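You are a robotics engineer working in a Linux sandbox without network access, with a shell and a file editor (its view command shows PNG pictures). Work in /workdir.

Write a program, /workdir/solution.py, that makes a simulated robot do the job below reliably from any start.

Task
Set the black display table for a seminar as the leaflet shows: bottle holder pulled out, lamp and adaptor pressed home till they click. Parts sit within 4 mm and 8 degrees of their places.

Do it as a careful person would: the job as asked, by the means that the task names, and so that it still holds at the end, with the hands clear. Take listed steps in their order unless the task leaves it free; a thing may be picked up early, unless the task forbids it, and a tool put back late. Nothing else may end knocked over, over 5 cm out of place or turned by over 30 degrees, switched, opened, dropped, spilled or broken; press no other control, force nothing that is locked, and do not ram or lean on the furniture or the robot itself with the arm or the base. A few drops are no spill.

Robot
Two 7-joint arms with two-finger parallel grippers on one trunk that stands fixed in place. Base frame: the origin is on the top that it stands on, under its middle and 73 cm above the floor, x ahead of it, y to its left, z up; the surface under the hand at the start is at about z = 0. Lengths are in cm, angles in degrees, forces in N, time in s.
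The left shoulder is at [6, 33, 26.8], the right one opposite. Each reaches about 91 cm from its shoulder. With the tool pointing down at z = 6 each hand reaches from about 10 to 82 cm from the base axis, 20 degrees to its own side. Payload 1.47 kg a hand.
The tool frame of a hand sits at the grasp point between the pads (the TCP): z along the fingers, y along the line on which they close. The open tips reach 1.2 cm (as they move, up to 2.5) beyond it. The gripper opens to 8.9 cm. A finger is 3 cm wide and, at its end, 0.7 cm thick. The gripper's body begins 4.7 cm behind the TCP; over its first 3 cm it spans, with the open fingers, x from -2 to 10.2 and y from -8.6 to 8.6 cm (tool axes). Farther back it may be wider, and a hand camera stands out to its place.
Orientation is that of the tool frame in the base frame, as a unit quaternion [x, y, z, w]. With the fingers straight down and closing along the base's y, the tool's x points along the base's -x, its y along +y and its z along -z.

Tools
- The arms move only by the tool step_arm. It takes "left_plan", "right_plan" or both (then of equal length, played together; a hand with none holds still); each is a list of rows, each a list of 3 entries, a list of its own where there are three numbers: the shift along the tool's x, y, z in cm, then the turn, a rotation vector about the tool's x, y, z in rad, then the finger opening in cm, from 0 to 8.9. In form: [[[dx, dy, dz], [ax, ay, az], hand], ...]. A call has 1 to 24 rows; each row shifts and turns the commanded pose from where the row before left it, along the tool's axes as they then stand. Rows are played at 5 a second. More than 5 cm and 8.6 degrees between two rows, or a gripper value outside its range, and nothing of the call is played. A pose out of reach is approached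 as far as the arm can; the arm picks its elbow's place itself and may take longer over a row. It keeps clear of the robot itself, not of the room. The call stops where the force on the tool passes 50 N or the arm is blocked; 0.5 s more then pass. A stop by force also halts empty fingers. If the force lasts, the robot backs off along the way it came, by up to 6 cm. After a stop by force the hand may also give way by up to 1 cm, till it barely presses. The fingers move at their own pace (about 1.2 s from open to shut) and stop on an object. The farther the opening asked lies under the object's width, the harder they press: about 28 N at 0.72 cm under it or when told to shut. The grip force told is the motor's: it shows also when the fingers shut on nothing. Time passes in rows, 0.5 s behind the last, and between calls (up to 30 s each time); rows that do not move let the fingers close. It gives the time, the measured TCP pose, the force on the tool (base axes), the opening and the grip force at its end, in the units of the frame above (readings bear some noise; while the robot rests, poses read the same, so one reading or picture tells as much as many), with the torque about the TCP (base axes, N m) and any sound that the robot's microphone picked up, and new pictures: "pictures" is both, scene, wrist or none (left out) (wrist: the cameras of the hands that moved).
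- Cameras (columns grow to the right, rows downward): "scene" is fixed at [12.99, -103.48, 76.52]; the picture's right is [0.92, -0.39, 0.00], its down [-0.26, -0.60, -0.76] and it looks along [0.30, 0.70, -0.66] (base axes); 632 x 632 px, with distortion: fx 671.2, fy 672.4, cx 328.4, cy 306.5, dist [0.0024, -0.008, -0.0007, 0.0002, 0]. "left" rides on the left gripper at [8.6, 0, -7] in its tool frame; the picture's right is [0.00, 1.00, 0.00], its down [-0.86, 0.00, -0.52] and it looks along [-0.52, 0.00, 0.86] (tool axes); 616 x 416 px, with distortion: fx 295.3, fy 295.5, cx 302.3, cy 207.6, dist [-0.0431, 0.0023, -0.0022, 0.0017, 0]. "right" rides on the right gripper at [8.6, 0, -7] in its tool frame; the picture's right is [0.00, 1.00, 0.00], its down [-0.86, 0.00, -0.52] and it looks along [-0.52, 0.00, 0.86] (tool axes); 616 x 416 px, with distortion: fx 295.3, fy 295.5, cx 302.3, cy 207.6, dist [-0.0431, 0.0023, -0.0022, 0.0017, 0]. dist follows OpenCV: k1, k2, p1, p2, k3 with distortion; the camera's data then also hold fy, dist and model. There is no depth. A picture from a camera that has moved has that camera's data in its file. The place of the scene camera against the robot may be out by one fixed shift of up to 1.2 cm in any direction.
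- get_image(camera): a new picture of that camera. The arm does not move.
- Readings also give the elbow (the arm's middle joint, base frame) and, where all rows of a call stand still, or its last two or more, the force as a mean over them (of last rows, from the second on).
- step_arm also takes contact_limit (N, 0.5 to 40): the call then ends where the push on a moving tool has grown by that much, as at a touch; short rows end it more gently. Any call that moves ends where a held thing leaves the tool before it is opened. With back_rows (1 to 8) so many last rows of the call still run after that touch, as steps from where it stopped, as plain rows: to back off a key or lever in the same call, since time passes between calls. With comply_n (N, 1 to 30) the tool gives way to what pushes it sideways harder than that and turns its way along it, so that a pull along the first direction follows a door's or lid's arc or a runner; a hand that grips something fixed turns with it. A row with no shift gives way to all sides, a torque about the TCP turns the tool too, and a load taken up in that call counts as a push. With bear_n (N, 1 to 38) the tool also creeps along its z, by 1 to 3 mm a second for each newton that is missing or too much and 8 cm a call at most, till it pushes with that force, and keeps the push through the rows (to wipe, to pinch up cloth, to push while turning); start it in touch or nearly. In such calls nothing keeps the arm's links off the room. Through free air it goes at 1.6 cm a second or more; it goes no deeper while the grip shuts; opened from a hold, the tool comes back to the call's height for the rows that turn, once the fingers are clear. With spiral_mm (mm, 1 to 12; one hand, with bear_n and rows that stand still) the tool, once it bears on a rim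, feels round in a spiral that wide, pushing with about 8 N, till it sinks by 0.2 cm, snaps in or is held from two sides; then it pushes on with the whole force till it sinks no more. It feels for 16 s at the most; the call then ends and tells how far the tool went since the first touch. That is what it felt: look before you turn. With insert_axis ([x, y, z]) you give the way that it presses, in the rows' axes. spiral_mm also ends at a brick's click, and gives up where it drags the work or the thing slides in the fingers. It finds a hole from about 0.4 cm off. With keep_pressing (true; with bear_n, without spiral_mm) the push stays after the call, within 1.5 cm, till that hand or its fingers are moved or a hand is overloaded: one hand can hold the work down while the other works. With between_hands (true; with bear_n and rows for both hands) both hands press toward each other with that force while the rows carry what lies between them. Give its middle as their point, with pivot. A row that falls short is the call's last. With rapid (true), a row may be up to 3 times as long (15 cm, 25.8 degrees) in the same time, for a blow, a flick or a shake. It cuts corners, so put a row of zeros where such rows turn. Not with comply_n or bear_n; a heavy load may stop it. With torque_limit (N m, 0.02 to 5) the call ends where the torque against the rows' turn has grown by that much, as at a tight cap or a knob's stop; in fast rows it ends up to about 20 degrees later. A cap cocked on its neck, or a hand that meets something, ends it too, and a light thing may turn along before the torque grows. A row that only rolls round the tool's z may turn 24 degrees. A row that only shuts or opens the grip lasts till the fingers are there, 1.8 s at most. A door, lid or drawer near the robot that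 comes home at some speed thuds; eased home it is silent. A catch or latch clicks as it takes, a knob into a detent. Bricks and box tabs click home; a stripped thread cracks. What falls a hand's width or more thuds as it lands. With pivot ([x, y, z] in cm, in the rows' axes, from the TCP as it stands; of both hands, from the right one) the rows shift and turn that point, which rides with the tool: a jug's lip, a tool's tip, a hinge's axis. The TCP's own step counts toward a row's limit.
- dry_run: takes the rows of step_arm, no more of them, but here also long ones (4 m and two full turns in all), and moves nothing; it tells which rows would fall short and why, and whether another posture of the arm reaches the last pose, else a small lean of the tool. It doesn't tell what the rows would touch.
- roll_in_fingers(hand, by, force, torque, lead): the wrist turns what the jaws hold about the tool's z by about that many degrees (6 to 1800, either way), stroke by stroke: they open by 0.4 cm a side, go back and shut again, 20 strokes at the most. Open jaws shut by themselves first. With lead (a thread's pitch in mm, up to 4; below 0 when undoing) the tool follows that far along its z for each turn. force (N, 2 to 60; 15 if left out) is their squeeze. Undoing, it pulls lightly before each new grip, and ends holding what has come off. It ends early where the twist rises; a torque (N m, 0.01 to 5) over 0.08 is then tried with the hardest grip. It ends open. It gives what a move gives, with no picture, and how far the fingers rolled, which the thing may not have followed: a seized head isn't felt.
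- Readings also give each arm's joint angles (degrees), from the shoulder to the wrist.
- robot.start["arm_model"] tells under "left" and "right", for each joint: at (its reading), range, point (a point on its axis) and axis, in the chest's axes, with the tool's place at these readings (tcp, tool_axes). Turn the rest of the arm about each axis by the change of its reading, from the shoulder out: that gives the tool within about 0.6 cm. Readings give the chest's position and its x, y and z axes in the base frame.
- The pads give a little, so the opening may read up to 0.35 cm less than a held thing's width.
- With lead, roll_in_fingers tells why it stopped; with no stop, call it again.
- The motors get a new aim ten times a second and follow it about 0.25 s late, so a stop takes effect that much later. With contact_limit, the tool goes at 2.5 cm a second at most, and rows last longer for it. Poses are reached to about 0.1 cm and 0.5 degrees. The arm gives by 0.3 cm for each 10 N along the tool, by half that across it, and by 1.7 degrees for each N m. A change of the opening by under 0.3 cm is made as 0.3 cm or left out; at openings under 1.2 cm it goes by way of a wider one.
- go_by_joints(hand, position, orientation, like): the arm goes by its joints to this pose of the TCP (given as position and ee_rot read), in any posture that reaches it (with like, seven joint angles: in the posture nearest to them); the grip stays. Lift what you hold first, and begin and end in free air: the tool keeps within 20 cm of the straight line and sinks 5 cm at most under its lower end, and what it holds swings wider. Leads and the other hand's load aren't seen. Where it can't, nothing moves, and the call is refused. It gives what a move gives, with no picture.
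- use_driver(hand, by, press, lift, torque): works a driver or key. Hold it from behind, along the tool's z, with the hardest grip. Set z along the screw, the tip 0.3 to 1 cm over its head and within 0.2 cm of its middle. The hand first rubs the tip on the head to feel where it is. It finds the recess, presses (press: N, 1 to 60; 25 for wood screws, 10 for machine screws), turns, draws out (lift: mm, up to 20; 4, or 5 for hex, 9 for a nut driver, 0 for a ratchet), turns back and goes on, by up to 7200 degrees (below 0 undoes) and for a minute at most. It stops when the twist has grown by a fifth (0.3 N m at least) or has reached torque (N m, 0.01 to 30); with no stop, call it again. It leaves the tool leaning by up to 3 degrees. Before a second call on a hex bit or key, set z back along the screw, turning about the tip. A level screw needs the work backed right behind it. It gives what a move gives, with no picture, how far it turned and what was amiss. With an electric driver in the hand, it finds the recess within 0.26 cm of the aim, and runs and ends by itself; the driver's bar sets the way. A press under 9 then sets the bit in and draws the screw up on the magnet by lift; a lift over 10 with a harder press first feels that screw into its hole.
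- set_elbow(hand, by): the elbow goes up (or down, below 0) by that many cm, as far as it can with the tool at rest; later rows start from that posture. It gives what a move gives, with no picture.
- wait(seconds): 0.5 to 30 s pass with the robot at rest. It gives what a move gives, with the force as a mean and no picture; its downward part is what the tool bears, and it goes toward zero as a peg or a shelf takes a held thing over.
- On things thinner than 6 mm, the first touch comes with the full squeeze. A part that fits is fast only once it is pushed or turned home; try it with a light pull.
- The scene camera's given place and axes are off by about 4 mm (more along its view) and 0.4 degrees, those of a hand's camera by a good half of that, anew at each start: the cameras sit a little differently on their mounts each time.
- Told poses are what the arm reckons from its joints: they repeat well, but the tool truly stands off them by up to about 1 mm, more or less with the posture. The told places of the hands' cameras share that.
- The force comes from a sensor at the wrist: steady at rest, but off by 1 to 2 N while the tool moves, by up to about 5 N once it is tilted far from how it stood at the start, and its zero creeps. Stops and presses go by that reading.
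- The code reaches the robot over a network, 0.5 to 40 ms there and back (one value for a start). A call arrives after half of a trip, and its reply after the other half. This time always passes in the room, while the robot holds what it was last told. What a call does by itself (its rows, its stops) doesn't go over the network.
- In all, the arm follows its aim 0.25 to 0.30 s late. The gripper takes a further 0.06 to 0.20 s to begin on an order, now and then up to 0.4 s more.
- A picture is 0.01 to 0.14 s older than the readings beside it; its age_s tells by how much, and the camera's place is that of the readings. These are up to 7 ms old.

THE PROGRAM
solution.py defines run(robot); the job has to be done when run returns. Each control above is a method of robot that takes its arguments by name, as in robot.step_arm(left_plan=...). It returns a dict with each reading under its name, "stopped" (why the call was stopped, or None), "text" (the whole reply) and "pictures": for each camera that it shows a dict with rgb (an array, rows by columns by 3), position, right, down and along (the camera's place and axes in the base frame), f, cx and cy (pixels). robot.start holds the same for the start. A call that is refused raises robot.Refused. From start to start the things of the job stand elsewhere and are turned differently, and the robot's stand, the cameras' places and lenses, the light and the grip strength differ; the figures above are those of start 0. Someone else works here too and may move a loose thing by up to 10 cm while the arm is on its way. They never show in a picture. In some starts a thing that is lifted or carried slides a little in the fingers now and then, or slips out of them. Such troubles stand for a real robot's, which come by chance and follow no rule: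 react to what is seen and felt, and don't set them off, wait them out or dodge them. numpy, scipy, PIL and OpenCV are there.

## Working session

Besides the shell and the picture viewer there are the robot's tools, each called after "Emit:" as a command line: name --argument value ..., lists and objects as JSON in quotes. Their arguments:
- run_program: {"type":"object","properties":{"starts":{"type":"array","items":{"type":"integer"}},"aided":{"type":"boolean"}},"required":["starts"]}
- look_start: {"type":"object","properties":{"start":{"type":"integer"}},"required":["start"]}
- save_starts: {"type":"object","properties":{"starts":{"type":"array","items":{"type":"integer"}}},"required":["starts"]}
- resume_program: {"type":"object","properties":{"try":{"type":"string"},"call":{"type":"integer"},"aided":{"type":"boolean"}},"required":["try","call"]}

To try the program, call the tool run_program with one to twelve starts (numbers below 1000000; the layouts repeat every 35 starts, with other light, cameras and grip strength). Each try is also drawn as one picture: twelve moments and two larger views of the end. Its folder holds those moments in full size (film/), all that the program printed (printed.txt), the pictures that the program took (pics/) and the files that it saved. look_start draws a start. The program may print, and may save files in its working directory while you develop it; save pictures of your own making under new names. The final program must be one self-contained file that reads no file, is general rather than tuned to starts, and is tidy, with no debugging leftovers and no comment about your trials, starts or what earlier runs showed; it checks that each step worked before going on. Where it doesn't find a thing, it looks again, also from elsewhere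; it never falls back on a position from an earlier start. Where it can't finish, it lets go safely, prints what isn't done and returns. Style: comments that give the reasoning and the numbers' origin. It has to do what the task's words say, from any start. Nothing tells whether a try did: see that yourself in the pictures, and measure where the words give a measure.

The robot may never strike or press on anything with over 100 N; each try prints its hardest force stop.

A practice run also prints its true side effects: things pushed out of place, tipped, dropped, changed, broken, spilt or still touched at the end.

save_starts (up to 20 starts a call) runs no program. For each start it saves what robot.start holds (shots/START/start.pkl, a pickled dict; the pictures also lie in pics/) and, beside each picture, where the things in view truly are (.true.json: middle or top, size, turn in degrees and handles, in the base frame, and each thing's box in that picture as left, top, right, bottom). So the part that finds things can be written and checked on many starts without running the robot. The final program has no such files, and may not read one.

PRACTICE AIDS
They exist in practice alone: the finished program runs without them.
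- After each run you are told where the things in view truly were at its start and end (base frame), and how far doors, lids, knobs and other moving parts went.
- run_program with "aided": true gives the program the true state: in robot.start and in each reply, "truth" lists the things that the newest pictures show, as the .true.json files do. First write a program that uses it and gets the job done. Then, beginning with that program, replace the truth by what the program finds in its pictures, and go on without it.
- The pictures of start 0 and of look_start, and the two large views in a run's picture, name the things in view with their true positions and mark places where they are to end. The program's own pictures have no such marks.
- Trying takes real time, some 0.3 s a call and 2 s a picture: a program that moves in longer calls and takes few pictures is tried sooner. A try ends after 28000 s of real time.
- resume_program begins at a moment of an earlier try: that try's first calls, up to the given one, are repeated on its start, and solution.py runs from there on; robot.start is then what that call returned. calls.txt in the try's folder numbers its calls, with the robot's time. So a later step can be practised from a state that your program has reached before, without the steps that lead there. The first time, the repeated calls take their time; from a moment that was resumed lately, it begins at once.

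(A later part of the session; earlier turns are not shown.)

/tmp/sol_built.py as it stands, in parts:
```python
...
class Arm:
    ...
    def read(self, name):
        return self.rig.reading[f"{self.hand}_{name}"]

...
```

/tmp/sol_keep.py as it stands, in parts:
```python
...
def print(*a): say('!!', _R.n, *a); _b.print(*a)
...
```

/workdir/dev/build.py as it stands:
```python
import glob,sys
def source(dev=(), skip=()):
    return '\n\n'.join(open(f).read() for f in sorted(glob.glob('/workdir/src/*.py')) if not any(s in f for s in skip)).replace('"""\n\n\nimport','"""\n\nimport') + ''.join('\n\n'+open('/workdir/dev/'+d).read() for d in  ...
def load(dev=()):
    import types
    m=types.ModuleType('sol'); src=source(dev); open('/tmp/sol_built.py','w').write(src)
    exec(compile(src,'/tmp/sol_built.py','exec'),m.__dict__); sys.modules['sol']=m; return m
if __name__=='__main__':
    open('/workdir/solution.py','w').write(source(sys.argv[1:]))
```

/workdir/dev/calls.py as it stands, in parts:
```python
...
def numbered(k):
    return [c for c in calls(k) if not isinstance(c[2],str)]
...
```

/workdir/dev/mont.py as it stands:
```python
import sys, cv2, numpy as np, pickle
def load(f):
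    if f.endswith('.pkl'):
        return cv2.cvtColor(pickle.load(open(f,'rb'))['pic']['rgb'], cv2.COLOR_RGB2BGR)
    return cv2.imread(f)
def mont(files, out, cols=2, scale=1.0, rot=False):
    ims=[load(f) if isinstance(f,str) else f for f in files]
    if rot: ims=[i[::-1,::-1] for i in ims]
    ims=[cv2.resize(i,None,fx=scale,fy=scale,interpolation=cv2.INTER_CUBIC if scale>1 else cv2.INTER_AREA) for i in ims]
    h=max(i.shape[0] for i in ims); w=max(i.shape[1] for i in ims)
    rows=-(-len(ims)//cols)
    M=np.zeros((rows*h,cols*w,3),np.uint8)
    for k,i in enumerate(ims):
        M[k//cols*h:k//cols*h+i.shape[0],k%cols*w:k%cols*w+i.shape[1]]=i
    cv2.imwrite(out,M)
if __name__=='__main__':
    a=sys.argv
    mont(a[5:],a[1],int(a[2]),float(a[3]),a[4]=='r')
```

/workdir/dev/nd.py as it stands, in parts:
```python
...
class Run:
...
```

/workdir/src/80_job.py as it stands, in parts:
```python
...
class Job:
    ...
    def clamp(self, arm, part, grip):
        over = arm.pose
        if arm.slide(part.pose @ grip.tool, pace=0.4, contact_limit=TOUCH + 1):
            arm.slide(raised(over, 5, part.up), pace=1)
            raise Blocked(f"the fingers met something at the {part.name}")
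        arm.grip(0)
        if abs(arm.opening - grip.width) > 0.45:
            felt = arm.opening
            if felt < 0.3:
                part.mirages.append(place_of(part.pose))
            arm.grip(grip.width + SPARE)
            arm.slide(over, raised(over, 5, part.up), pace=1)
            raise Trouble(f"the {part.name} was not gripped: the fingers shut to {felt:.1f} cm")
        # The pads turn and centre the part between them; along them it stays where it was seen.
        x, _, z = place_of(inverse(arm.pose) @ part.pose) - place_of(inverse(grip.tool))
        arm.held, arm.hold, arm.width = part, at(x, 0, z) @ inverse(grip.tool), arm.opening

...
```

```bash
cd /workdir; for d in runs/02[0-9]_* runs/03[0-9]_*; do [ -f $d/log.txt ] && awk -v d=$(basename $d) '/^== /{p=$2" "$3} /went since the first touch/{s=$0; sub(/.*touch: /,"",s); sub(/stopped in row . \((left|right) hand\): /,"",s); want=1} want&&/ insert /{print d, p, substr(s,1,60), "=>", $3, $5,$6,$7; want=0}' $d/log.txt; done | sort -k2,3 | cut -c1-170 | head -90; ls -d runs/02[0-9]_* runs/03[0-9]_* | wc -l
```

```text
021_start203 adaptor 142 [-0.05, -0.12, -0.62] | it sank and bears again, or is held  => True [0.11, -0.21, 0.05]
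032_start359 adaptor 143 [-0.01, 0.05, -0.55] | it sank and bears again, or is held f => True [0.08, -0.04, -0.07]
027_start317 adaptor 144 [-0.05, 0.16, -0.62] | it sank and bears again, or is held f => True [0.09, 0.04, -0.1]
027_start316 adaptor 145 [-0.09, 0.09, -0.61] | it sank and bears again, or is held f => True [0.19, -0.08, -0.17]
032_start377 adaptor 145 [-0.01, 0.08, -0.97] | it sank and bears again, or is held f => True [-0.09, 0.04, -0.04]
027_start328 adaptor 150 [-0.05, 0.16, -0.58] | it sank and bears again, or is held f => True [0.05, -0.11, -0.08]
021_start188 adaptor 152 [0.03, 0.14, -0.55] | head pan, tilt: [-0.8, 61.1] | it sank => True [0.15, -0.02, -0.06]
026_start300 adaptor 152 [0.08, -0.2, -0.78] | it sank and bears again, or is held fr => False [0.1, 0.03, 0.61]
032_start351 adaptor 152 [0.14, -0.04, -0.57] | it sank and bears again, or is held f => True [0.23, 0.07, -0.07]
032_start353 adaptor 160 [-0.1, -0.07, -0.56] | it sank and bears again, or is held f => True [-0.02, -0.18, -0.05]
021_start200 adaptor 162 [0.03, 0.02, -0.61] | it sank and bears again, or is held fr => True [0.03, -0.06, -0.06]
027_start335 adaptor 162 [-0.05, 0.03, -0.65] | it sank and bears again, or is held f => True [-0.01, -0.05, -0.07]
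021_start197 adaptor 163 [-0.14, 0.23, -0.98] | it sank and bears again, or is held f => True [-0.21, -0.12, -0.18]
021_start199 adaptor 164 [0.04, -0.06, -0.58] | it sank and bears again, or is held f => True [0.1, -0.08, -0.05]
020_start102 adaptor 165 [0.06, -0.1, -0.6] | it sank and bears again, or is held fro => True [-0.04, -0.07, -0.05]
020_start88 adaptor 166 [-0.03, 0.0, -0.57] | it sank and bears again, or is held fr => True [-0.04, -0.33, -0.12]
021_start194 adaptor 167 [0.04, 0.06, -0.6] | it sank and bears again, or is held fro => True [-0.0, 0.16, -0.02]
021_start191 adaptor 169 [0.33, -0.21, -0.6] | it sank and bears again, or is held fr => True [0.38, 0.01, 0.1]
027_start318 adaptor 171 [0.02, -0.08, -0.58] | it sank and bears again, or is held f => True [0.07, -0.04, -0.04]
021_start202 adaptor 172 [0.09, 0.04, -0.56] | it sank and bears again, or is held fr => True [0.15, 0.01, -0.09]
020_start52 adaptor 176 [-0.06, 0.06, -0.58] | it sank and bears again, or is held f => True [0.07, 0.01, -0.04]
027_start336 adaptor 176 [-0.04, 0.16, -0.62] | it sank and bears again, or is held f => True [0.18, -0.15, -0.11]
032_start382 adaptor 177 [0.03, -0.08, -0.62] | it sank and bears again, or is held f => True [-0.11, -0.12, -0.02]
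032_start371 adaptor 183 [-0.02, 0.04, -0.55] | it sank and bears again, or is held f => True [-0.23, -0.18, -0.12]
021_start189 adaptor 187 [-0.03, 0.03, -0.56] | it sank and bears again, or is held f => True [0.13, -0.21, -0.08]
021_start196 adaptor 187 [0.03, 0.0, -0.6] | it sank and bears again, or is held from => True [-0.1, -0.03, -0.11]
027_start325 adaptor 188 [-0.02, 0.01, -0.57] | it sank and bears again, or is held f => True [0.04, 0.11, -0.07]
027_start315 adaptor 189 [-0.05, -0.01, -0.56] | it sank and bears again, or is held  => True [0.08, -0.18, -0.04]
027_start342 adaptor 201 [0.04, 0.04, -0.58] | it sank and bears again, or is held fr => True [-0.02, -0.03, -0.07]
021_start198 adaptor 204 [0.0, -0.01, -0.6] | it sank and bears again, or is held fro => True [-0.01, -0.21, -0.16]
026_start300 adaptor 210 [-0.01, -0.01, -0.57] | it sank and bears again, or is held  => True [0.03, 0.04, 0.02]
032_start358 adaptor 212 [0.01, -0.03, -0.6] | it sank and bears again, or is held fr => True [0.08, 0.07, -0.03]
021_start190 adaptor 246 [-0.05, 0.03, -0.58] | it sank and bears again, or is held f => True [0.13, 0.04, -0.07]
026_start310 adaptor 249 [0.14, 0.54, -0.55] | it sank and bears again, or is held fr => False [0.21, 0.88, -1.9]
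026_start310 adaptor 249 [0.51, 0.07, -0.14] => False [0.51, 0.27, 1.68]
032_start369 adaptor 249 [0.0, 0.04, -0.58] | it sank and bears again, or is held fro => True [0.06, 0.12, -0.04]
032_start362 adaptor 253 [-0.02, 0.07, -0.57] | it sank and bears again, or is held f => True [0.04, 0.12, -0.07]
024_start217 adaptor 291 [0.39, 0.2, -0.57] | it sank and bears again, or is held fro => True [0.58, -0.07, -0.84]
022_start212 adaptor 293 [-0.03, 0.01, -0.54] | it sank and bears again, or is held f => True [0.06, 0.0, -0.11]
024_start216 adaptor 333 [0.06, -0.06, -0.61] | it sank and bears again, or is held f => True [0.08, 0.13, -0.07]
032_start361 adaptor 334 [-0.06, -0.02, -0.56] | it sank and bears again, or is held  => True [0.03, -0.01, -0.07]
032_start374 adaptor 339 [-0.05, 0.14, -0.61] | it sank and bears again, or is held f => True [-0.01, -0.08, -0.08]
032_start364 adaptor 348 [-0.02, 0.06, -0.61] | it sank and bears again, or is held f => True [0.07, -0.11, -0.03]
022_start214 adaptor 358 [0.05, 0.01, -0.58] | head pan, tilt: [-5.0, 63.4] | it sank => True [0.15, 0.01, -0.06]
022_start209 adaptor 361 [0.01, 0.07, -0.54] | it sank and bears again, or is held fr => True [0.06, 0.09, -0.07]
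022_start206 adaptor 383 [-0.06, 0.37, -0.71] | it sank and bears again, or is held f => True [-0.12, 0.23, -0.0]
024_start218 adaptor 389 [-0.01, -0.03, -0.56] | it sank and bears again, or is held  => True [0.16, -0.17, -0.14]
026_start310 adaptor 458 [0.01, 0.36, -1.18] | it sank and bears again, or is held fr => True [0.22, 0.25, -0.44]
022_start205 adaptor 460 [0.19, 0.34, -0.54] | head pan, tilt: [-1.5, 61.2] | it sank => True [0.22, -0.01, 0.14]
022_start204 adaptor 571 [-0.07, -0.06, -0.57] | it sank and bears again, or is held  => True [-0.11, -0.29, 0.32]
027_start336 bottle 389 [0.12, 0.45, -4.68] | it sank and bears again, or is held fr => True [0.45, 0.36, -0.08]
020_start102 first marker [0.02, 0.04, -3.42] | it sank and bears again, or is held fr => True [0.02, -0.02, -0.02]
020_start88 first marker [-0.07, -0.03, -3.31] | it sank and bears again, or is held  => True [-0.09, 0.06, 0.09]
021_start191 first marker [-0.01, 0.04, -3.3] | it sank and bears again, or is held fr => True [0.05, -0.05, -0.03]
021_start196 first marker [-0.31, -0.39, -0.07] => True [-0.42, -0.4, -0.01]
021_start198 first marker [-0.45, -0.38, -0.07] => False [-0.67, -0.4, 3.47]
021_start198 first marker [0.03, -0.08, -3.3] | it sank and bears again, or is held fr => True [0.02, -0.09, 0.09]
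021_start203 first marker [0.29, -0.08, -0.05] => True [0.37, 0.04, -0.14]
022_start204 first marker [0.03, 0.08, -3.32] | it sank and bears again, or is held fr => True [0.18, 0.09, 0.04]
022_start206 first marker [0.0, 0.03, -3.29] | it sank and bears again, or is held fro => True [0.24, 0.06, -0.0]
022_start214 first marker [-0.27, -0.02, -0.09] | head pan, tilt: [-5.0, 63.4] => True [0.16, -0.02, -0.06]
024_start217 first marker [0.05, 0.0, -3.29] | it sank and bears again, or is held fro => True [0.35, -0.21, -0.02]
026_start306 first marker [-0.48, 0.23, -0.02] | head pan, tilt: [-1.5, 61.2] => False [-0.42, 0.43, 3.61]
026_start306 first marker [-0.51, 0.16, -0.04] | head pan, tilt: [-1.5, 61.2] => False [-0.51, 0.4, 3.4]
026_start306 first marker [-0.53, -0.48, -2.54] | head pan, tilt: [-1.5, 61.2] | it sa => False [-0.54, -0.51, 0.67]
027_start316 first marker [0.06, 0.0, -3.27] | it sank and bears again, or is held fro => True [0.02, -0.13, -0.02]
027_start328 first marker [-0.29, -0.05, -0.11] => True [-0.19, -0.11, -0.12]
027_start335 first marker [0.12, 0.0, -3.4] | it sank and bears again, or is held from => True [0.14, -0.16, -0.04]
027_start342 first marker [-0.36, 0.05, -0.08] => True [-0.29, 0.05, -0.12]
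031_start333 first marker [0.03, 0.23, -3.36] | it sank and bears again, or is held fr => True [-0.0, 0.2, 0.01]
032_start358 first marker [-0.04, 0.02, -3.3] | it sank and bears again, or is held fr => True [0.11, 0.01, -0.03]
032_start359 first marker [-0.05, -0.08, -3.32] | it sank and bears again, or is held  => True [0.0, -0.2, -0.02]
032_start371 first marker [-0.03, -0.11, -3.29] | it sank and bears again, or is held  => True [-0.11, -0.23, -0.05]
032_start382 first marker [0.0, -0.1, -3.34] | it sank and bears again, or is held fro => True [-0.07, -0.15, -0.02]
020_start102 lamp head [-0.02, 0.19, -0.26] => True [0.06, 0.11, -0.22]
020_start52 lamp head [-0.08, 0.15, -0.56] | it sank and bears again, or is held f => True [0.01, 0.03, -0.22]
021_start188 lamp head [-0.18, 0.22, -0.61] | head pan, tilt: [-0.8, 61.1] | it san => True [0.22, 0.16, -0.18]
021_start189 lamp head [-0.06, 0.08, -0.22] => True [0.07, -0.07, -0.11]
021_start190 lamp head [-0.07, 0.17, -0.56] | it sank and bears again, or is held f => True [-0.0, 0.05, -0.5]
021_start196 lamp head [-0.02, 0.1, -0.42] | it sank and bears again, or is held fr => True [0.03, 0.02, -0.17]
021_start198 lamp head [-0.14, -0.03, -0.41] | heard: snap | it sank and bears agai => True [-0.18, -0.01, 0.03]
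021_start199 lamp head [-0.06, 0.09, -0.42] | it sank and bears again, or is held f => True [0.03, -0.03, -0.14]
021_start200 lamp head [0.02, 0.02, -0.22] => True [0.08, 0.12, -0.06]
021_start202 lamp head [0.1, -0.01, -0.52] | heard: snap | it sank and bears again, => True [-0.12, -0.07, -0.05]
021_start203 lamp head [-0.05, 0.15, -0.46] | it sank and bears again, or is held f => True [0.19, 0.27, -0.18]
022_start212 lamp head [-0.11, 0.05, -0.27] => True [0.04, -0.09, -0.18]
022_start213 lamp head [-0.08, 0.04, -6.88] => False [-0.26, -0.2, -6.22]
022_start213 lamp head [-0.11, 0.14, -6.93] => False [-0.19, -0.15, -6.32]
022_start213 lamp head [-0.3, 0.05, -6.9] => False [-0.39, -0.41, -6.29]
022_start213 lamp head [-0.48, 0.22, -0.01] => False [-0.4, 0.45, 1.28]
71
```

```bash
cd /workdir/dev; cat nd.py | head -70; python3 - <<'E'
from nd import *
R=Run('032_start358')
for n in (355,358,359,371,372):
    print(n,R.C[n][0],str(R.C[n][1])[:300]); print(R.C[n][2].get('text','')[:600]); print()
E
```

```text
import sys,time; sys.path.insert(0,'/workdir/dev')
import build,numpy as np,glob,json,pickle,cv2; from calls import *
from mont import mont
np.set_printoptions(precision=2,suppress=True,linewidth=170)
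S=build.load(['rec.py'])
NAMES = {'pen block':'pen block','adaptor':'mains adaptor','lamp post':'lamp post','lamp head':'lamp head','bottle':'small bottle','tablet':'display tablet','phone':'phone',
  'first marker':'board marker','second marker':'board marker','adaptor rest':'adaptor rest'}
class Fake:
    class Refused(Exception): pass
    def __init__(s,start): s.start=start
class Run:
    def __init__(s,d):
        s.d=d=d if d.startswith('/') else glob.glob('/workdir/runs/'+d)[0]; s.C=numbered(d); s.notes=pickle.load(open(d+'/notes.pkl','rb'))
        s.rig=S.Rig(Fake(s.C[0][2])); s.sc=S.Scene(s.rig); s.si=S.Sight(s.sc); s.pics=[n for n,c in enumerate(s.C) if c[0]=='get_image']
        if s.notes: s.cams(s.notes[0])
    def cams(s,note):
        for h,(e,g) in note['cams'].items(): s.rig.arms[h].camera.error=e; s.rig.arms[h].camera.gain=g
    def at(s,n):
        s.rig.reading.update(next(c[2] for c in s.C[n::-1] if 'clock' in c[2]))
    def shot(s,n):
        c=s.C[n]; s.at(n); arm=s.rig.arms[c[1]['camera']]
        t=S.Shot(pic(c),arm.camera,arm.pose,arm.opening,arm.surroundings()); t.n=n; t.truth=c[2].get('truth') or []; return t
    def restore(s,note):
        """scene as before the note; gives part, arm, shot"""
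        s.cams(note)
        for n,p in note['poses'].items(): s.sc.parts[n].pose=p
        for a in s.sc.arms: a.held=None
        arm=s.rig.arms[note['hand']]; arm.held=note['held'] and s.sc.parts[note['held']]; arm.hold=note['hold']
        n=min(k for k in s.pics if k>=note['n']+(note['kind']=='check'))
        return s.sc.parts[note['part']],arm,s.shot(n)
    def true(s,shot,part,near):
        ts=[t for t in shot.truth if t['name']==NAMES.get(part.name)]
        if not ts: return None
        t=min(ts,key=lambda t:S.length(np.array(t['centre'])-S.place_of(near))); P=near.copy(); P[:3,3]=t['centre']; return P
def overlay(shot,items,boxes=(),crop=None,scale=2,gamma=.7):
    im=cv2.resize((255*(shot.raw[...,::-1]/255.)**gamma).astype(np.uint8),None,fx=scale,fy=scale,interpolation=cv2.INTER_CUBIC)
    for shape,pose,col in items:
        l=shot.lines(shape,pose,boxes)
        if len(l):
            for p in shot.project(S.carry(pose,l.points)): cv2.circle(im,tuple(np.round((p+.5)*scale-.5).astype(int)),1,col,-1)
    if crop is not None:
        c,r=crop; x,y=np.round(shot.project(np.array(c,float))*scale).astype(int); r=int(r*scale)
        im=cv2.copyMakeBorder(im,r,r,r,r,0); x=int(np.clip(x,0,616*scale)); y=int(np.clip(y,0,416*scale)); im=im[y:y+2*r,x:x+2*r].copy()
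    cv2.putText(im,str(shot.n),(3,15),0,.5,(0,0,255),1)
    return im
355 step_arm {'left_plan': [[[-0.004608763188286957, 0.010269595897632655, 0.23478180297112416], [8.034829668938104e-05, -2.708146987700241e-05, -0.0005534953646751826], 0.0], [[-0.004608093649899558, 0.010285909444093022, 0.2347811019741961], [8.034829674628072e-05, -2.7081469896180933e-05, -0.00055349536506715
clock: 551.5
left_position: [34.59, -18.89, 23.99]
left_ee_rot: [0.703, 0.711, -0.004, -0.003]
left_wrist_force: [0.3, -0.6, 0.7]
left_wrist_torque: [0.0, -0.14, 0.01]
left_opening: 2.6
left_grasp_force: 27.4
left_joint angles: [61.9, 24.0, -1.3, 83.2, 1.1, 72.9, 151.0]
left_elbow: [14.01, 18.3, 51.4]
right_position: [-55.72, -55.54, 52.87]
right_ee_rot: [-0.165, 0.925, -0.06, -0.336]
right_wrist_force: [-0.4, 0.3, 0.0]
right_wrist_torque: [-0.05, -0.06, 0.05]
right_opening: 4.2
right_grasp_force: 0.1
right_joint angles: [-153.2, 12.2, -8.3, 69.7, 2.7, 58.4, -1.5]
right_elbow: [-4.4, -37.4, 54

358 step_arm {'left_plan': [[[6.490799944458558e-05, -0.004407111667319441, 0.1942684237542558], [0.0002667564495686505, 0.00015358928692946766, 0.000613936604882293], 0.0], [[3.238057068699618e-05, -0.004355319017918191, 0.19426959994299509], [0.0002667564495686517, 0.0001535892869294678, 0.0006139366048822923]
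clock: 554.3
left_position: [34.58, -18.9, 23.57]
left_ee_rot: [0.703, 0.711, -0.004, -0.002]
left_wrist_force: [3.2, -3.0, -1.9]
left_wrist_torque: [0.05, -0.17, 0.01]
left_opening: 2.6
left_grasp_force: 27.8
left_joint angles: [62.0, 24.0, -1.3, 83.9, 1.0, 72.2, 151.1]
left_elbow: [14.0, 18.29, 51.41]
right_position: [-55.72, -55.55, 52.87]
right_ee_rot: [-0.165, 0.925, -0.06, -0.336]
right_wrist_force: [-0.5, 0.2, 0.0]
right_wrist_torque: [-0.04, -0.06, 0.03]
right_opening: 4.2
right_grasp_force: 0.0
right_joint angles: [-153.2, 12.2, -8.3, 69.7, 2.7, 58.4, -1.5]
right_elbow: [-4.4, -37.4, 

359 step_arm {'left_plan': [[[0, 0, 0], [0, 0, 0], 0.0], [[0, 0, 0], [0, 0, 0], 0.0]], 'bear_n': 8, 'spiral_mm': 5, 'insert_axis': [0.002780695173793448, 0.008502125531382845, 0.9999599899974992]}
clock: 571.5
left_position: [34.78, -18.91, 23.32]
left_ee_rot: [0.713, 0.701, -0.017, -0.017]
left_wrist_force: [-10.9, -4.1, 9.3]
left_mean force: [0.41, -0.44, 7.96]
left_wrist_torque: [-0.13, 0.28, -0.01]
left_opening: 2.6
left_grasp_force: 27.8
left_joint angles: [60.3, 25.5, -0.3, 81.8, 2.6, 74.1, 148.2]
left_elbow: [14.61, 17.89, 51.0]
right_position: [-55.73, -55.54, 52.86]
right_ee_rot: [-0.165, 0.925, -0.06, -0.336]
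right_wrist_force: [-0.4, 0.3, 0.0]
right_mean force: [-0.48, 0.27, -0.01]
right_wrist_torque: [-0.05, -0.06, 0.05]
right_opening: 4.2
right_grasp_force: 0.1
right_joint 

371 step_arm {'left_plan': [[[0, 0, 0], [0, 0, 0], 3.8]]}
clock: 581.6
left_position: [34.73, -18.91, 22.9]
left_ee_rot: [0.714, 0.7, -0.015, -0.017]
left_wrist_force: [-0.1, -0.2, 0.7]
left_mean force: [-0.26, -0.38, 1.01]
left_wrist_torque: [0.05, -0.01, 0.0]
left_opening: 3.84
left_grasp_force: 0.1
left_joint angles: [60.6, 25.6, -0.4, 82.3, 2.4, 73.6, 148.4]
left_elbow: [14.61, 17.9, 50.91]
right_position: [-55.74, -55.54, 52.87]
right_ee_rot: [-0.165, 0.925, -0.06, -0.336]
right_wrist_force: [-0.5, 0.3, 0.1]
right_mean force: [-0.54, 0.26, 0.0]
right_wrist_torque: [-0.04, -0.07, 0.05]
right_opening: 4.2
right_grasp_force: 0.0
right_joint angles:

372 step_arm {'left_plan': [[[0.005950783828438944, -0.05695281034309119, -1.287302410538448], [3.998749722977925e-06, 0.00040387372202050807, -9.139999366818627e-06], 3.8], [[0.006471211470966409, -0.056957901169319314, -1.2872996743294571], [3.998749728415936e-06, 0.00040387372256996004, -9.139999379253401e-06
clock: 583.6
left_position: [35.71, -18.3, 31.76]
left_ee_rot: [0.709, 0.705, -0.007, -0.018]
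left_wrist_force: [0.2, -0.8, 0.6]
left_wrist_torque: [0.13, 0.02, 0.0]
left_opening: 3.84
left_grasp_force: 0.1
left_joint angles: [60.0, 26.8, -0.9, 66.1, 1.7, 89.1, 148.7]
left_elbow: [14.99, 17.6, 50.61]
right_position: [-55.72, -55.55, 52.87]
right_ee_rot: [-0.165, 0.925, -0.06, -0.336]
right_wrist_force: [-0.5, 0.2, 0.0]
right_wrist_torque: [-0.04, -0.07, 0.04]
right_opening: 4.2
right_grasp_force: 0.1
right_joint angles: [-153.2, 12.2, -8.3, 69.7, 2.7, 58.4, -1.5]
right_elbow: [-4.4, -37.39, 54
```

```bash
cd /workdir/dev; export OMP_NUM_THREADS=1 OPENBLAS_NUM_THREADS=1; python3 - <<'E'
from nd import *
R=Run('032_start358')
for n in (355,358,359):
    print(n,R.C[n][2].get('text','').split('chest axes')[-1][60:700]); print()
E
cat > touch.py <<'E'
"""every insertion: the true shortfall at each call from the first contact-limited lowering on"""
from nd import *
import re
want=sys.argv[1]
for d in sorted(glob.glob('/workdir/runs/0[23][0-9]_*')):
    try: log=open(d+'/log.txt').read()
    except: continue
    if 'JUDGE' not in log: continue
    C=numbered(d); part=None; last=None
    for l in log.split('\n'):
        if l.startswith('== '): part=' '.join(w for w in l.split()[1:3] if not w[0].isdigit())
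        m=re.match(r'\s+(\d+) hand ',l)
        if m: last=last or int(m[1])
        m=re.match(r'\s+(\d+) insert (\w+) off \[(.*)\]',l)
        if m:
            n=int(m[1]); off=eval('['+m[3]+']')
            if part==want and last:
                hand=next(k for k in C[n][1] if k.endswith('_plan'))[:-5] if C[n][0]=='step_arm' else None
                if hand:
                    zend=C[n][2][hand+'_position'][2]; out=[]
                    ks=[k for k in range(last,n+1) if C[k][0]=='step_arm' and (C[k][1].get('contact_limit') in (3,6) or 'spiral_mm' in C[k][1])]
                    for k in ks: r=C[k][2]; out.append('%s%.2f(%.0f,%.0f)'%('S' if 'spiral_mm' in C[k][1] else '',r[hand+'_position'][2]-zend,np.hypot(*r[hand+'_wrist_force'][:2]),r[hand+'_wrist_force'][2]))
                    fz=max(C[k][2][hand+'_wrist_force'][2] for k in range(last,n+1) if 'clock' in C[k][2] and hand+'_wrist_force' in C[k][2])
                    f=C[n][2][hand+'_wrist_force']
                    print(d[-12:].replace('_start',':').strip('/s'),m[2][0],'e%.2f'%off[2],' '.join(out),'max%.0f'%fz,'side%.0f'%np.hypot(*f[:2]))
            last=None
E
python3 touch.py 'lamp head' | column -c 200
```

```text
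355 d in row 5 (left hand): the force on the tool changed by as much as was asked; the commanded pose now lies on the row's line, as far along as the tool got

358 d in row 6 (left hand): the force on the tool changed by as much as was asked; the commanded pose now lies on the row's line, as far along as the tool got

359 
bash: column: command not found
```

```bash
cd /workdir/dev; export OMP_NUM_THREADS=1 OPENBLAS_NUM_THREADS=1; python3 touch.py 'lamp head' | cut -c1-110
```

```text
020:102 T e-0.22 1.10(0,-1) 0.70(1,-3) S0.35(5,10) max22 side4
020:52 T e-0.01 0.00(0,1) max1 side0
020:52 T e-0.22 1.05(2,0) 1.08(2,1) S0.47(1,-0) max23 side1
020:88 T e-0.01 0.00(1,1) max1 side1
020:88 T e-0.07 1.01(2,1) 0.53(2,-0) max22 side1
021:188 T e0.01 0.00(0,0) max0 side0
021:188 T e-0.18 1.08(1,-0) 1.08(1,0) S0.47(1,-0) max21 side1
021:189 T e-0.11 1.02(1,-0) 0.62(2,-3) S0.37(4,9) max21 side2
021:190 T e-0.50 1.16(1,0) 1.12(2,0) S0.50(2,-0) max20 side3
021:191 T e0.02 0.97(0,1) 0.57(1,0) max21 side3
021:194 T e-0.08 1.05(1,-0) 0.64(2,-3) max21 side2
021:196 T e0.07 0.00(1,1) max1 side1
021:196 T e-0.17 1.05(1,0) 0.94(0,2) S0.45(3,0) max20 side1
021:197 T e-0.03 1.03(3,-0) 0.61(4,-3) max21 side2
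021:198 T e0.03 1.05(1,0) 0.69(1,-3) S0.15(1,-1) max22 side1
021:199 T e-0.14 1.12(0,-0) 1.11(0,-0) S0.45(2,1) max20 side2
021:200 T e-0.01 0.00(0,1) max1 side0
021:200 T e-0.06 1.04(1,0) 0.63(1,-2) S0.37(8,8) max21 side7
021:202 T e0.01 0.00(1,1) max1 side1
021:202 T e-0.05 1.09(0,0) 0.76(4,-2) S0.04(1,0) max21 side0
021:203 T e-0.18 1.06(2,0) 0.97(2,0) S0.45(1,0) max20 side1
022:205 T e-0.04 0.00(1,-2) max-2 side1
022:208 T e-0.05 0.99(1,1) 0.58(1,-0) max22 side4
022:212 T e-0.18 0.98(1,1) 0.69(1,-2) S0.41(12,9) max21 side10
022:213 F e-6.22 7.06(1,4) 7.04(1,4) S0.13(1,8) max38 side3
022:213 F e-6.29 7.18(1,4) 7.19(1,5) S0.25(2,6) max39 side1
022:213 F e-6.32 7.20(1,4) 7.19(1,4) S0.23(1,6) max38 side3
022:213 F e1.27 0.02(0,1) 0.01(0,0) S0.00(2,8) max8 side1
022:213 F e1.26 0.00(1,1) 0.00(1,0) S0.00(3,8) max8 side1
022:213 F e1.28 0.01(1,0) 0.01(1,0) S0.00(4,8) max8 side0
022:214 T e-0.06 0.93(1,1) 0.59(1,-2) max21 side2
024:215 T e-0.07 1.05(0,-0) 1.06(1,-0) S0.40(1,0) max20 side1
026:300 T e0.14 0.00(0,1) max1 side0
026:300 T e0.11 0.00(2,-0) max-0 side2
026:300 T e0.05 0.00(1,0) max0 side1
026:300 T e0.05 0.00(1,-0) max-0 side1
026:300 T e0.06 0.00(0,0) max0 side0
026:300 T e0.04 0.00(1,1) max1 side1
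026:300 T e-0.03 1.07(1,0) 0.67(1,-3) S0.45(2,-1) max24 side1
026:310 T e0.04 1.27(0,2) 1.26(0,2) S0.57(0,1) max22 side1
027:315 T e-0.12 1.05(0,-1) 0.95(1,-0) S0.44(1,-1) max22 side3
027:316 T e-0.04 1.12(1,-1) 0.72(1,-4) S0.37(4,8) max23 side4
027:317 T e-0.16 1.13(0,-0) 1.12(2,0) S0.57(0,-0) max19 side3
027:318 T e-0.06 1.06(2,0) 0.68(1,-2) max25 side2
027:325 T e0.01 0.00(0,1) max1 side0
027:325 T e-0.17 1.08(2,0) 1.11(1,0) S0.45(2,0) max21 side1
027:328 T e0.01 0.00(0,0) max0 side0
027:328 T e-0.01 0.97(0,0) 0.61(0,-2) max22 side2
027:332 T e0.03 0.00(0,0) max0 side0
027:332 T e-0.19 1.07(3,0) 0.74(4,-2) S0.45(8,9) max21 side7
027:335 T e0.12 0.00(0,0) max0 side0
027:335 T e0.06 1.04(0,-0) 0.64(0,-3) S0.45(1,-0) max22 side1
027:336 T e0.01 0.00(1,0) max0 side1
027:336 T e0.01 1.05(1,-1) 0.85(1,1) S0.44(1,-0) max21 side3
027:342 T e-0.02 0.00(0,0) max0 side0
027:342 T e0.08 1.06(1,-0) 0.66(0,-4) S0.43(1,-1) max22 side0
032:351 T e-0.36 1.06(1,0) 0.68(0,-3) max21 side2
032:353 T e-0.03 1.06(3,1) 0.57(3,0) max22 side6
032:358 T e0.01 1.07(1,1) 0.65(4,-2) S0.40(12,9) max23 side12
032:359 F e0.02 1.17(3,2) 0.80(2,-2) S0.47(11,7) max38 side13
032:359 F e0.10 0.83(3,2) 0.82(2,2) S0.33(3,1) max36 side1
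032:359 F e0.05 0.83(4,1) 0.62(3,2) S0.28(3,1) max39 side1
032:359 T e-0.04 0.60(1,-1) 0.00(1,-0) max-0 side1
032:359 T e-0.19 1.10(1,1) 1.00(0,3) S0.43(3,1) max24 side2
032:361 T e-0.01 0.00(1,0) max0 side1
032:361 T e-0.21 1.06(1,0) 1.09(2,0) S0.52(1,1) max22 side1
032:362 T e-0.03 1.04(0,1) 0.68(0,-3) S0.42(1,0) max21 side1
032:364 T e-0.10 1.10(1,0) 0.92(4,1) S0.47(1,2) max20 side1
032:369 T e-0.17 1.09(1,0) 1.05(3,1) S0.42(2,1) max21 side2
032:371 T e0.17 0.00(0,1) max1 side0
032:371 T e-0.08 1.12(0,-0) 1.11(0,0) S0.46(4,2) max21 side1
032:374 F e1.23 0.00(1,1) -0.01(1,1) S-0.02(5,9) max9 side2
032:374 F e-1.59 2.70(2,1) 2.70(1,1) S1.48(1,1) max29 side3
032:374 F e-0.26 0.43(1,1) max37 side1
032:374 T e-0.02 0.00(2,1) max1 side2
032:374 F e-1.35 1.83(3,-0) 1.24(4,6) max36 side7
032:374 T e0.29 0.00(2,1) max1 side2
032:374 T e-0.15 1.20(0,0) 1.20(1,-0) S0.55(1,1) max22 side0
032:374 F e1.31 -0.14(1,0) -0.14(1,0) S-0.15(3,8) max8 side1
032:374 F e-2.21 3.31(0,1) 3.31(1,1) S2.05(0,0) max34 side8
032:374 F e-0.71 0.17(1,-1) max38 side2
032:374 T e0.25 0.01(0,-0) 0.00(0,-0) max0 side0
032:374 T e0.03 0.00(0,1) max1 side0
032:374 T e0.15 0.00(1,0) max0 side1
032:374 F e1.15 -0.01(1,0) -0.01(1,0) S0.02(3,7) max7 side2
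032:374 F e-1.69 2.86(1,0) 2.85(1,0) S1.63(0,0) max36 side6
032:374 F e-3.85 3.81(0,0) max32 side4
032:374 T e-0.40 0.00(0,-0) max-0 side0
032:374 F e1.23 -0.02(0,-0) -0.02(1,-0) S-0.03(4,8) max8 side0
032:374 F e1.20 0.02(0,0) 0.02(1,0) S-0.03(2,8) max8 side1
032:374 F e1.26 -0.06(0,0) -0.06(0,0) S-0.04(3,7) max7 side1
032:374 T e-0.08 0.00(0,0) max0 side0
032:374 F e-1.65 2.87(1,0) 2.87(0,-0) S1.63(0,1) max36 side5
032:374 F e-3.14 3.21(1,0) max31 side5
032:374 F e-3.43 2.96(0,-1) max20 side2
032:374 T e-0.43 0.00(0,0) max0 side0
032:374 F e-2.41 3.65(1,-0) 3.64(0,-0) S2.38(1,-0) max34 side6
032:374 F e-2.58 2.12(0,-1) max36 side0
032:374 F e-4.31 3.85(0,-1) max17 side9
032:374 T e-0.36 0.00(1,-0) max-0 side1
032:374 F e-1.60 2.85(1,-0) 2.85(1,0) S1.60(1,0) max35 side5
032:374 F e-3.01 3.14(0,0) max31 side6
032:374 F e-3.35 2.88(1,-1) max22 side2
032:374 T e-0.39 0.00(1,-0) max-0 side1
032:374 F e-2.07 3.32(0,0) 3.32(1,0) S2.07(0,-0) max34 side5
032:374 F e-2.74 2.32(0,-1) max36 side1
032:374 F e-4.31 3.86(0,-1) max4 side6
032:374 T e-0.31 0.00(0,-0) max-0 side0
032:377 T e0.03 0.00(1,0) max0 side1
032:377 T e-0.24 1.14(1,0) 1.09(2,0) S0.49(2,-0) max21 side1
032:382 T e-0.18 1.11(1,-0) 1.09(0,-0) S0.51(1,0) max20 side0
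```

```bash
cd /workdir; grep -h " check " runs/02[0-9]_*/log.txt runs/03[0-9]_*/log.txt | grep -E " 0\.[0-4][0-9]/" | sed -E 's/^ +[0-9]+ check //' | sort | cut -c1-90 | head -70; grep -h " check " runs/02[0-9]_*/log.txt runs/03[0-9]_*/log.txt | wc -l; echo; sed -n '/^== phone/,$p' runs/032_start362/log.txt | cut -c1-170 | head -50
```

```text
adaptor False 0.00/77 err [1.59, -9.39, 1.45] yaw 5.6 tilt 90
adaptor False 0.38/77 err [0.09, 0.08, -0.04] yaw 1.1 tilt 0
adaptor False 0.38/77 err [0.1, 0.07, -0.05] yaw 0.9 tilt 0
adaptor False 0.39/77 err [0.09, 0.08, -0.03] yaw 1.1 tilt 0
adaptor False 0.39/77 err [0.1, 0.08, -0.04] yaw 1.2 tilt 0
adaptor True 0.41/76 err [-0.38, 0.15, -0.13] yaw 1.4 tilt 90
adaptor True 0.41/77 err [0.09, 0.05, -0.03] yaw 0.7 tilt 0
adaptor True 0.47/92 err [-0.01, -0.11, -0.05] yaw 0.4 tilt 0
adaptor True 0.47/93 err [-0.03, -0.09, -0.0] yaw 0.0 tilt 90
first marker False 0.29/100 err [-0.61, -1.2, 1.2] yaw 0.0 tilt 90
first marker False 0.29/100 err [-0.62, -1.19, 1.2] yaw 0.0 tilt 90
first marker False 0.29/100 err [-0.64, -1.17, 1.2] yaw 0.0 tilt 90
lamp head False 0.00/118 err [-3.67, -5.12, 0.07] yaw 19.1 tilt 0
lamp head False 0.03/90 err [3.49, -4.65, 0.0] yaw 2.1 tilt 0
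lamp head True 0.43/120 err [-0.05, 0.06, 0.0] yaw -1.0 tilt 90
lamp head True 0.44/120 err [-0.05, 0.14, 0.0] yaw -32.6 tilt 90
pen block False 0.00/119 err [-3.43, -5.8, -0.0] yaw 2.1 tilt 0
pen block False 0.00/119 err [-5.55, 3.59, -0.0] yaw -2.5 tilt 0
pen block False 0.00/69 err [-3.5, -4.71, 0.0] yaw -4.4 tilt 90
pen block False 0.01/119 err [2.96, 4.49, 0.0] yaw -4.3 tilt 0
pen block False 0.04/119 err [-6.43, -5.05, -0.0] yaw -1.5 tilt 0
pen block True 0.46/77 err [0.08, -0.11, -0.0] yaw -0.8 tilt 90
pen block True 0.47/97 err [-0.24, -0.26, -0.01] yaw 0.9 tilt 0
pen block True 0.49/54 err [-0.31, 0.2, -0.0] yaw 16.1 tilt 90
phone False 0.38/104 err [-2.35, 7.91, 6.3] yaw 12.0 tilt 102
phone False 0.39/105 err [0.12, -0.92, -1.8] yaw -27.7 tilt 0
phone True 0.41/104 err [-3.14, 6.64, 5.6] yaw -5.3 tilt 97
phone True 0.42/106 err [-3.15, 6.68, 5.6] yaw -6.7 tilt 97
phone True 0.45/106 err [12.75, 17.34, 0.1] yaw 6.7 tilt 0
phone True 0.46/105 err [4.26, 1.82, 5.15] yaw 10.9 tilt 0
phone True 0.48/110 err [-0.61, -0.28, -0.56] yaw 1.4 tilt 90
phone True 0.49/99 err [12.49, 17.42, 0.1] yaw 6.7 tilt 0
tablet True 0.41/82 err [20.04, 0.33, 12.87] yaw -5.1 tilt 90
tablet True 0.42/86 err [25.29, -4.65, 11.88] yaw -33.4 tilt 90
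tablet True 0.44/81 err [25.52, -4.66, 11.88] yaw -33.6 tilt 90
tablet True 0.49/83 err [19.55, -0.8, 11.76] yaw -6.2 tilt 90
tablet True 0.49/83 err [20.48, 0.55, 11.8] yaw -5.2 tilt 90
tablet True 0.49/83 err [31.97, 20.89, 5.37] yaw 4.8 tilt 180
1509

== phone 517 813.6 cpu 76.66
  detour phone None
  DRAG phone False
!! 517 Trouble: no hand gets at the phone
  531 locate phone 4 ([0.5, 50.6, 2.9], 'up', [0.06, -1.0, -0.02]) err [-12.42, 86.85, -5.26] yaw -17.1 tilt 0
  571 ends phone -0.11 17.0
== phone 571 907.4 cpu 87.03
  detour phone None
  DRAG phone False
!! 571 Trouble: no hand gets at the phone
  585 locate phone 4 False 
  603 locate phone 8 ([13.0, -36.5, 7.0], 'up', [0.0, 0.0, 1.0]) err [0.01, -0.21, -1.2] yaw 1.8 tilt 0
  603 ends phone 18.79 17.0
== phone 603 958.8 cpu 110.45
  plan phone right 0.26 width 0.8 tilt 0.0
  608 check phone True 0.95/132 err [-0.06, -0.03, -1.2] yaw 0.7 tilt 0
  611 check phone True 0.91/134 err [-0.04, -0.09, -1.2] yaw -0.5 tilt 0
  616 rest 0.85/124 moved [-0.0, 0.03, -0.0] ang 0.0 err [0.03, -0.02, 1.2] yaw -0.4 tilt 0
      shift [-0.02, -0.06, -0.0] 1.00/85 err [0.12, -0.03, 0.8] yaw -0.1 tilt 6
      shift [-0.02, -0.08, -0.0] 1.00/77 err [0.03, -0.02, 0.79] yaw -0.2 tilt 6
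  626 insert True off [-0.03, -0.1, -0.53]
  633 confirm phone True 0.99/206 off 0.38 1.0 err [-0.11, 0.01, 0.23] yaw -0.0 tilt 32
== phone 633 1015.3 cpu 111.48
  plan phone right 3.77 width 0.8 tilt 42.73
  638 check phone True 0.92/95 err [-0.21, 0.01, 0.23] yaw 1.6 tilt 32
  641 check phone True 0.96/126 err [-0.17, 0.02, 0.23] yaw -2.3 tilt 32
  646 rest 0.93/126 moved [0.0, -0.02, -0.0] ang 0.0 err [-0.11, 0.04, -0.17] yaw -1.8 tilt 32
      shift [-0.05, -0.23, -0.0] 0.99/122 err [-0.11, -0.05, -0.22] yaw 0.1 tilt 7
      shift [-0.04, -0.28, -0.0] 0.97/116 err [-0.11, -0.02, -0.16] yaw 0.0 tilt 6
   # 655 step_arm 1044.2 stopped in row 8 (right hand): TOUCH
   # 656 step_arm 1045.3 stopped in row 3 (right hand): TOUCH
  656 insert False off [-0.04, -0.31, 0.32]
   # 659 step_arm 1053.1 stopped in row 17 (right hand): TOUCH
  660 LENGTH [0.16, -0.0, 0.28]
      shift [-0.05, -0.26, -0.0] 0.71/171 err [0.07, -0.02, 0.1] yaw 0.2 tilt 6
      shift [-0.04, -0.31, -0.0] 0.98/117 err [0.05, 0.01, 0.09] yaw -0.2 tilt 6
   # 667 step_arm 1061.4 stopped in row 9 (right hand): TOUCH
  667 insert True off [0.04, -0.4, -0.05]
  674 confirm phone True 0.99/207 off 0.28 0.6 err [-0.06, 0.05, 0.22] yaw -0.1 tilt 32
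JUDGE bloc [9.9,6.9,6.9] y90 t0; mark [9.9,8.5,11.4] y161 t0; mark [9.9,5.2,11.4] y-20 t0; adap [10.4,-10.0,8.3] y-90 t1; post [9.9,-22.3,12.7] y-90 t0; head [9.9,-16.8,2
END 1096.7 cpu 113.12
```

```bash
cd /workdir; grep -n -E "phone|MISSING|^== |DROPPED" runs/032_start362/log.txt | cut -c1-170 | head -40; sed -n '/^== phone/,$p' runs/032_start371/log.txt | cut -c1-170 | head -20
```

```text
2:  57 locate phone 10 ([-2.4, 45.7, 1.6], 'up', [-0.0, -1.0, 0.0]) err [-15.34, 81.97, -6.6] yaw -15.3 tilt 0
14:  104 ends phone -88.31 17.0
16:== pen block 104 183.7 cpu 32.43
26:== pen block 144 248.2 cpu 41.0
42:== first marker 186 316.1 cpu 42.73
54:== second marker 226 383.9 cpu 44.65
66:== adaptor 253 422.6 cpu 46.09
83:== lamp post 296 473.7 cpu 47.72
99:== lamp head 344 533.8 cpu 50.27
109:== lamp head 373 572.2 cpu 70.15
126:== pull 414
130:== bottle 437 690.2 cpu 73.41
142:== tablet 464 725.6 cpu 74.08
159:== phone 517 813.6 cpu 76.66
160:  detour phone None
161:  DRAG phone False
162:!! 517 Trouble: no hand gets at the phone
163:  531 locate phone 4 ([0.5, 50.6, 2.9], 'up', [0.06, -1.0, -0.02]) err [-12.42, 86.85, -5.26] yaw -17.1 tilt 0
164:  571 ends phone -0.11 17.0
165:== phone 571 907.4 cpu 87.03
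166:  detour phone None
167:  DRAG phone False
168:!! 571 Trouble: no hand gets at the phone
169:  585 locate phone 4 False 
170:  603 locate phone 8 ([13.0, -36.5, 7.0], 'up', [0.0, 0.0, 1.0]) err [0.01, -0.21, -1.2] yaw 1.8 tilt 0
171:  603 ends phone 18.79 17.0
172:== phone 603 958.8 cpu 110.45
173:  plan phone right 0.26 width 0.8 tilt 0.0
174:  608 check phone True 0.95/132 err [-0.06, -0.03, -1.2] yaw 0.7 tilt 0
175:  611 check phone True 0.91/134 err [-0.04, -0.09, -1.2] yaw -0.5 tilt 0
180:  633 confirm phone True 0.99/206 off 0.38 1.0 err [-0.11, 0.01, 0.23] yaw -0.0 tilt 32
181:== phone 633 1015.3 cpu 111.48
182:  plan phone right 3.77 width 0.8 tilt 42.73
183:  638 check phone True 0.92/95 err [-0.21, 0.01, 0.23] yaw 1.6 tilt 32
184:  641 check phone True 0.96/126 err [-0.17, 0.02, 0.23] yaw -2.3 tilt 32
197:  674 confirm phone True 0.99/207 off 0.28 0.6 err [-0.06, 0.05, 0.22] yaw -0.1 tilt 32
== phone 457 667.7 cpu 47.44
  plan phone right 1.4 width 0.8 tilt 0.0
  463 check phone True 0.97/122 err [0.18, -0.18, 0.0] yaw 0.6 tilt 0
  466 check phone True 0.88/125 err [0.17, -0.19, 0.0] yaw -0.0 tilt 0
  471 rest 0.96/107 moved [0.0, 0.05, 0.0] ang 0.0 err [0.18, 0.11, 0.0] yaw -0.2 tilt 0
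      shift [-0.02, -0.08, 0.0] 0.99/98 err [0.09, 0.16, -0.03] yaw 0.1 tilt 6
      shift [-0.03, -0.09, 0.0] 0.96/86 err [0.1, 0.12, 0.01] yaw 0.1 tilt 6
   # 483 step_arm 705.0 stopped in row 9 (right hand): TOUCH
  483 insert True off [0.08, -0.11, 0.02]
  491 confirm phone True 0.95/204 off 0.29 0.8 err [0.18, 0.07, 0.22] yaw 0.2 tilt 32
JUDGE bloc [10.0,6.9,6.9] y90 t0; mark [10.0,8.6,11.4] y-175 t0; mark [10.0,5.2,11.4] y3 t0; adap [10.4,-10.2,8.3] y90 t0; post [9.9,-22.3,12.7] y0 t0; head [9.9,-16.8,21
END 745.5 cpu 50.65
```

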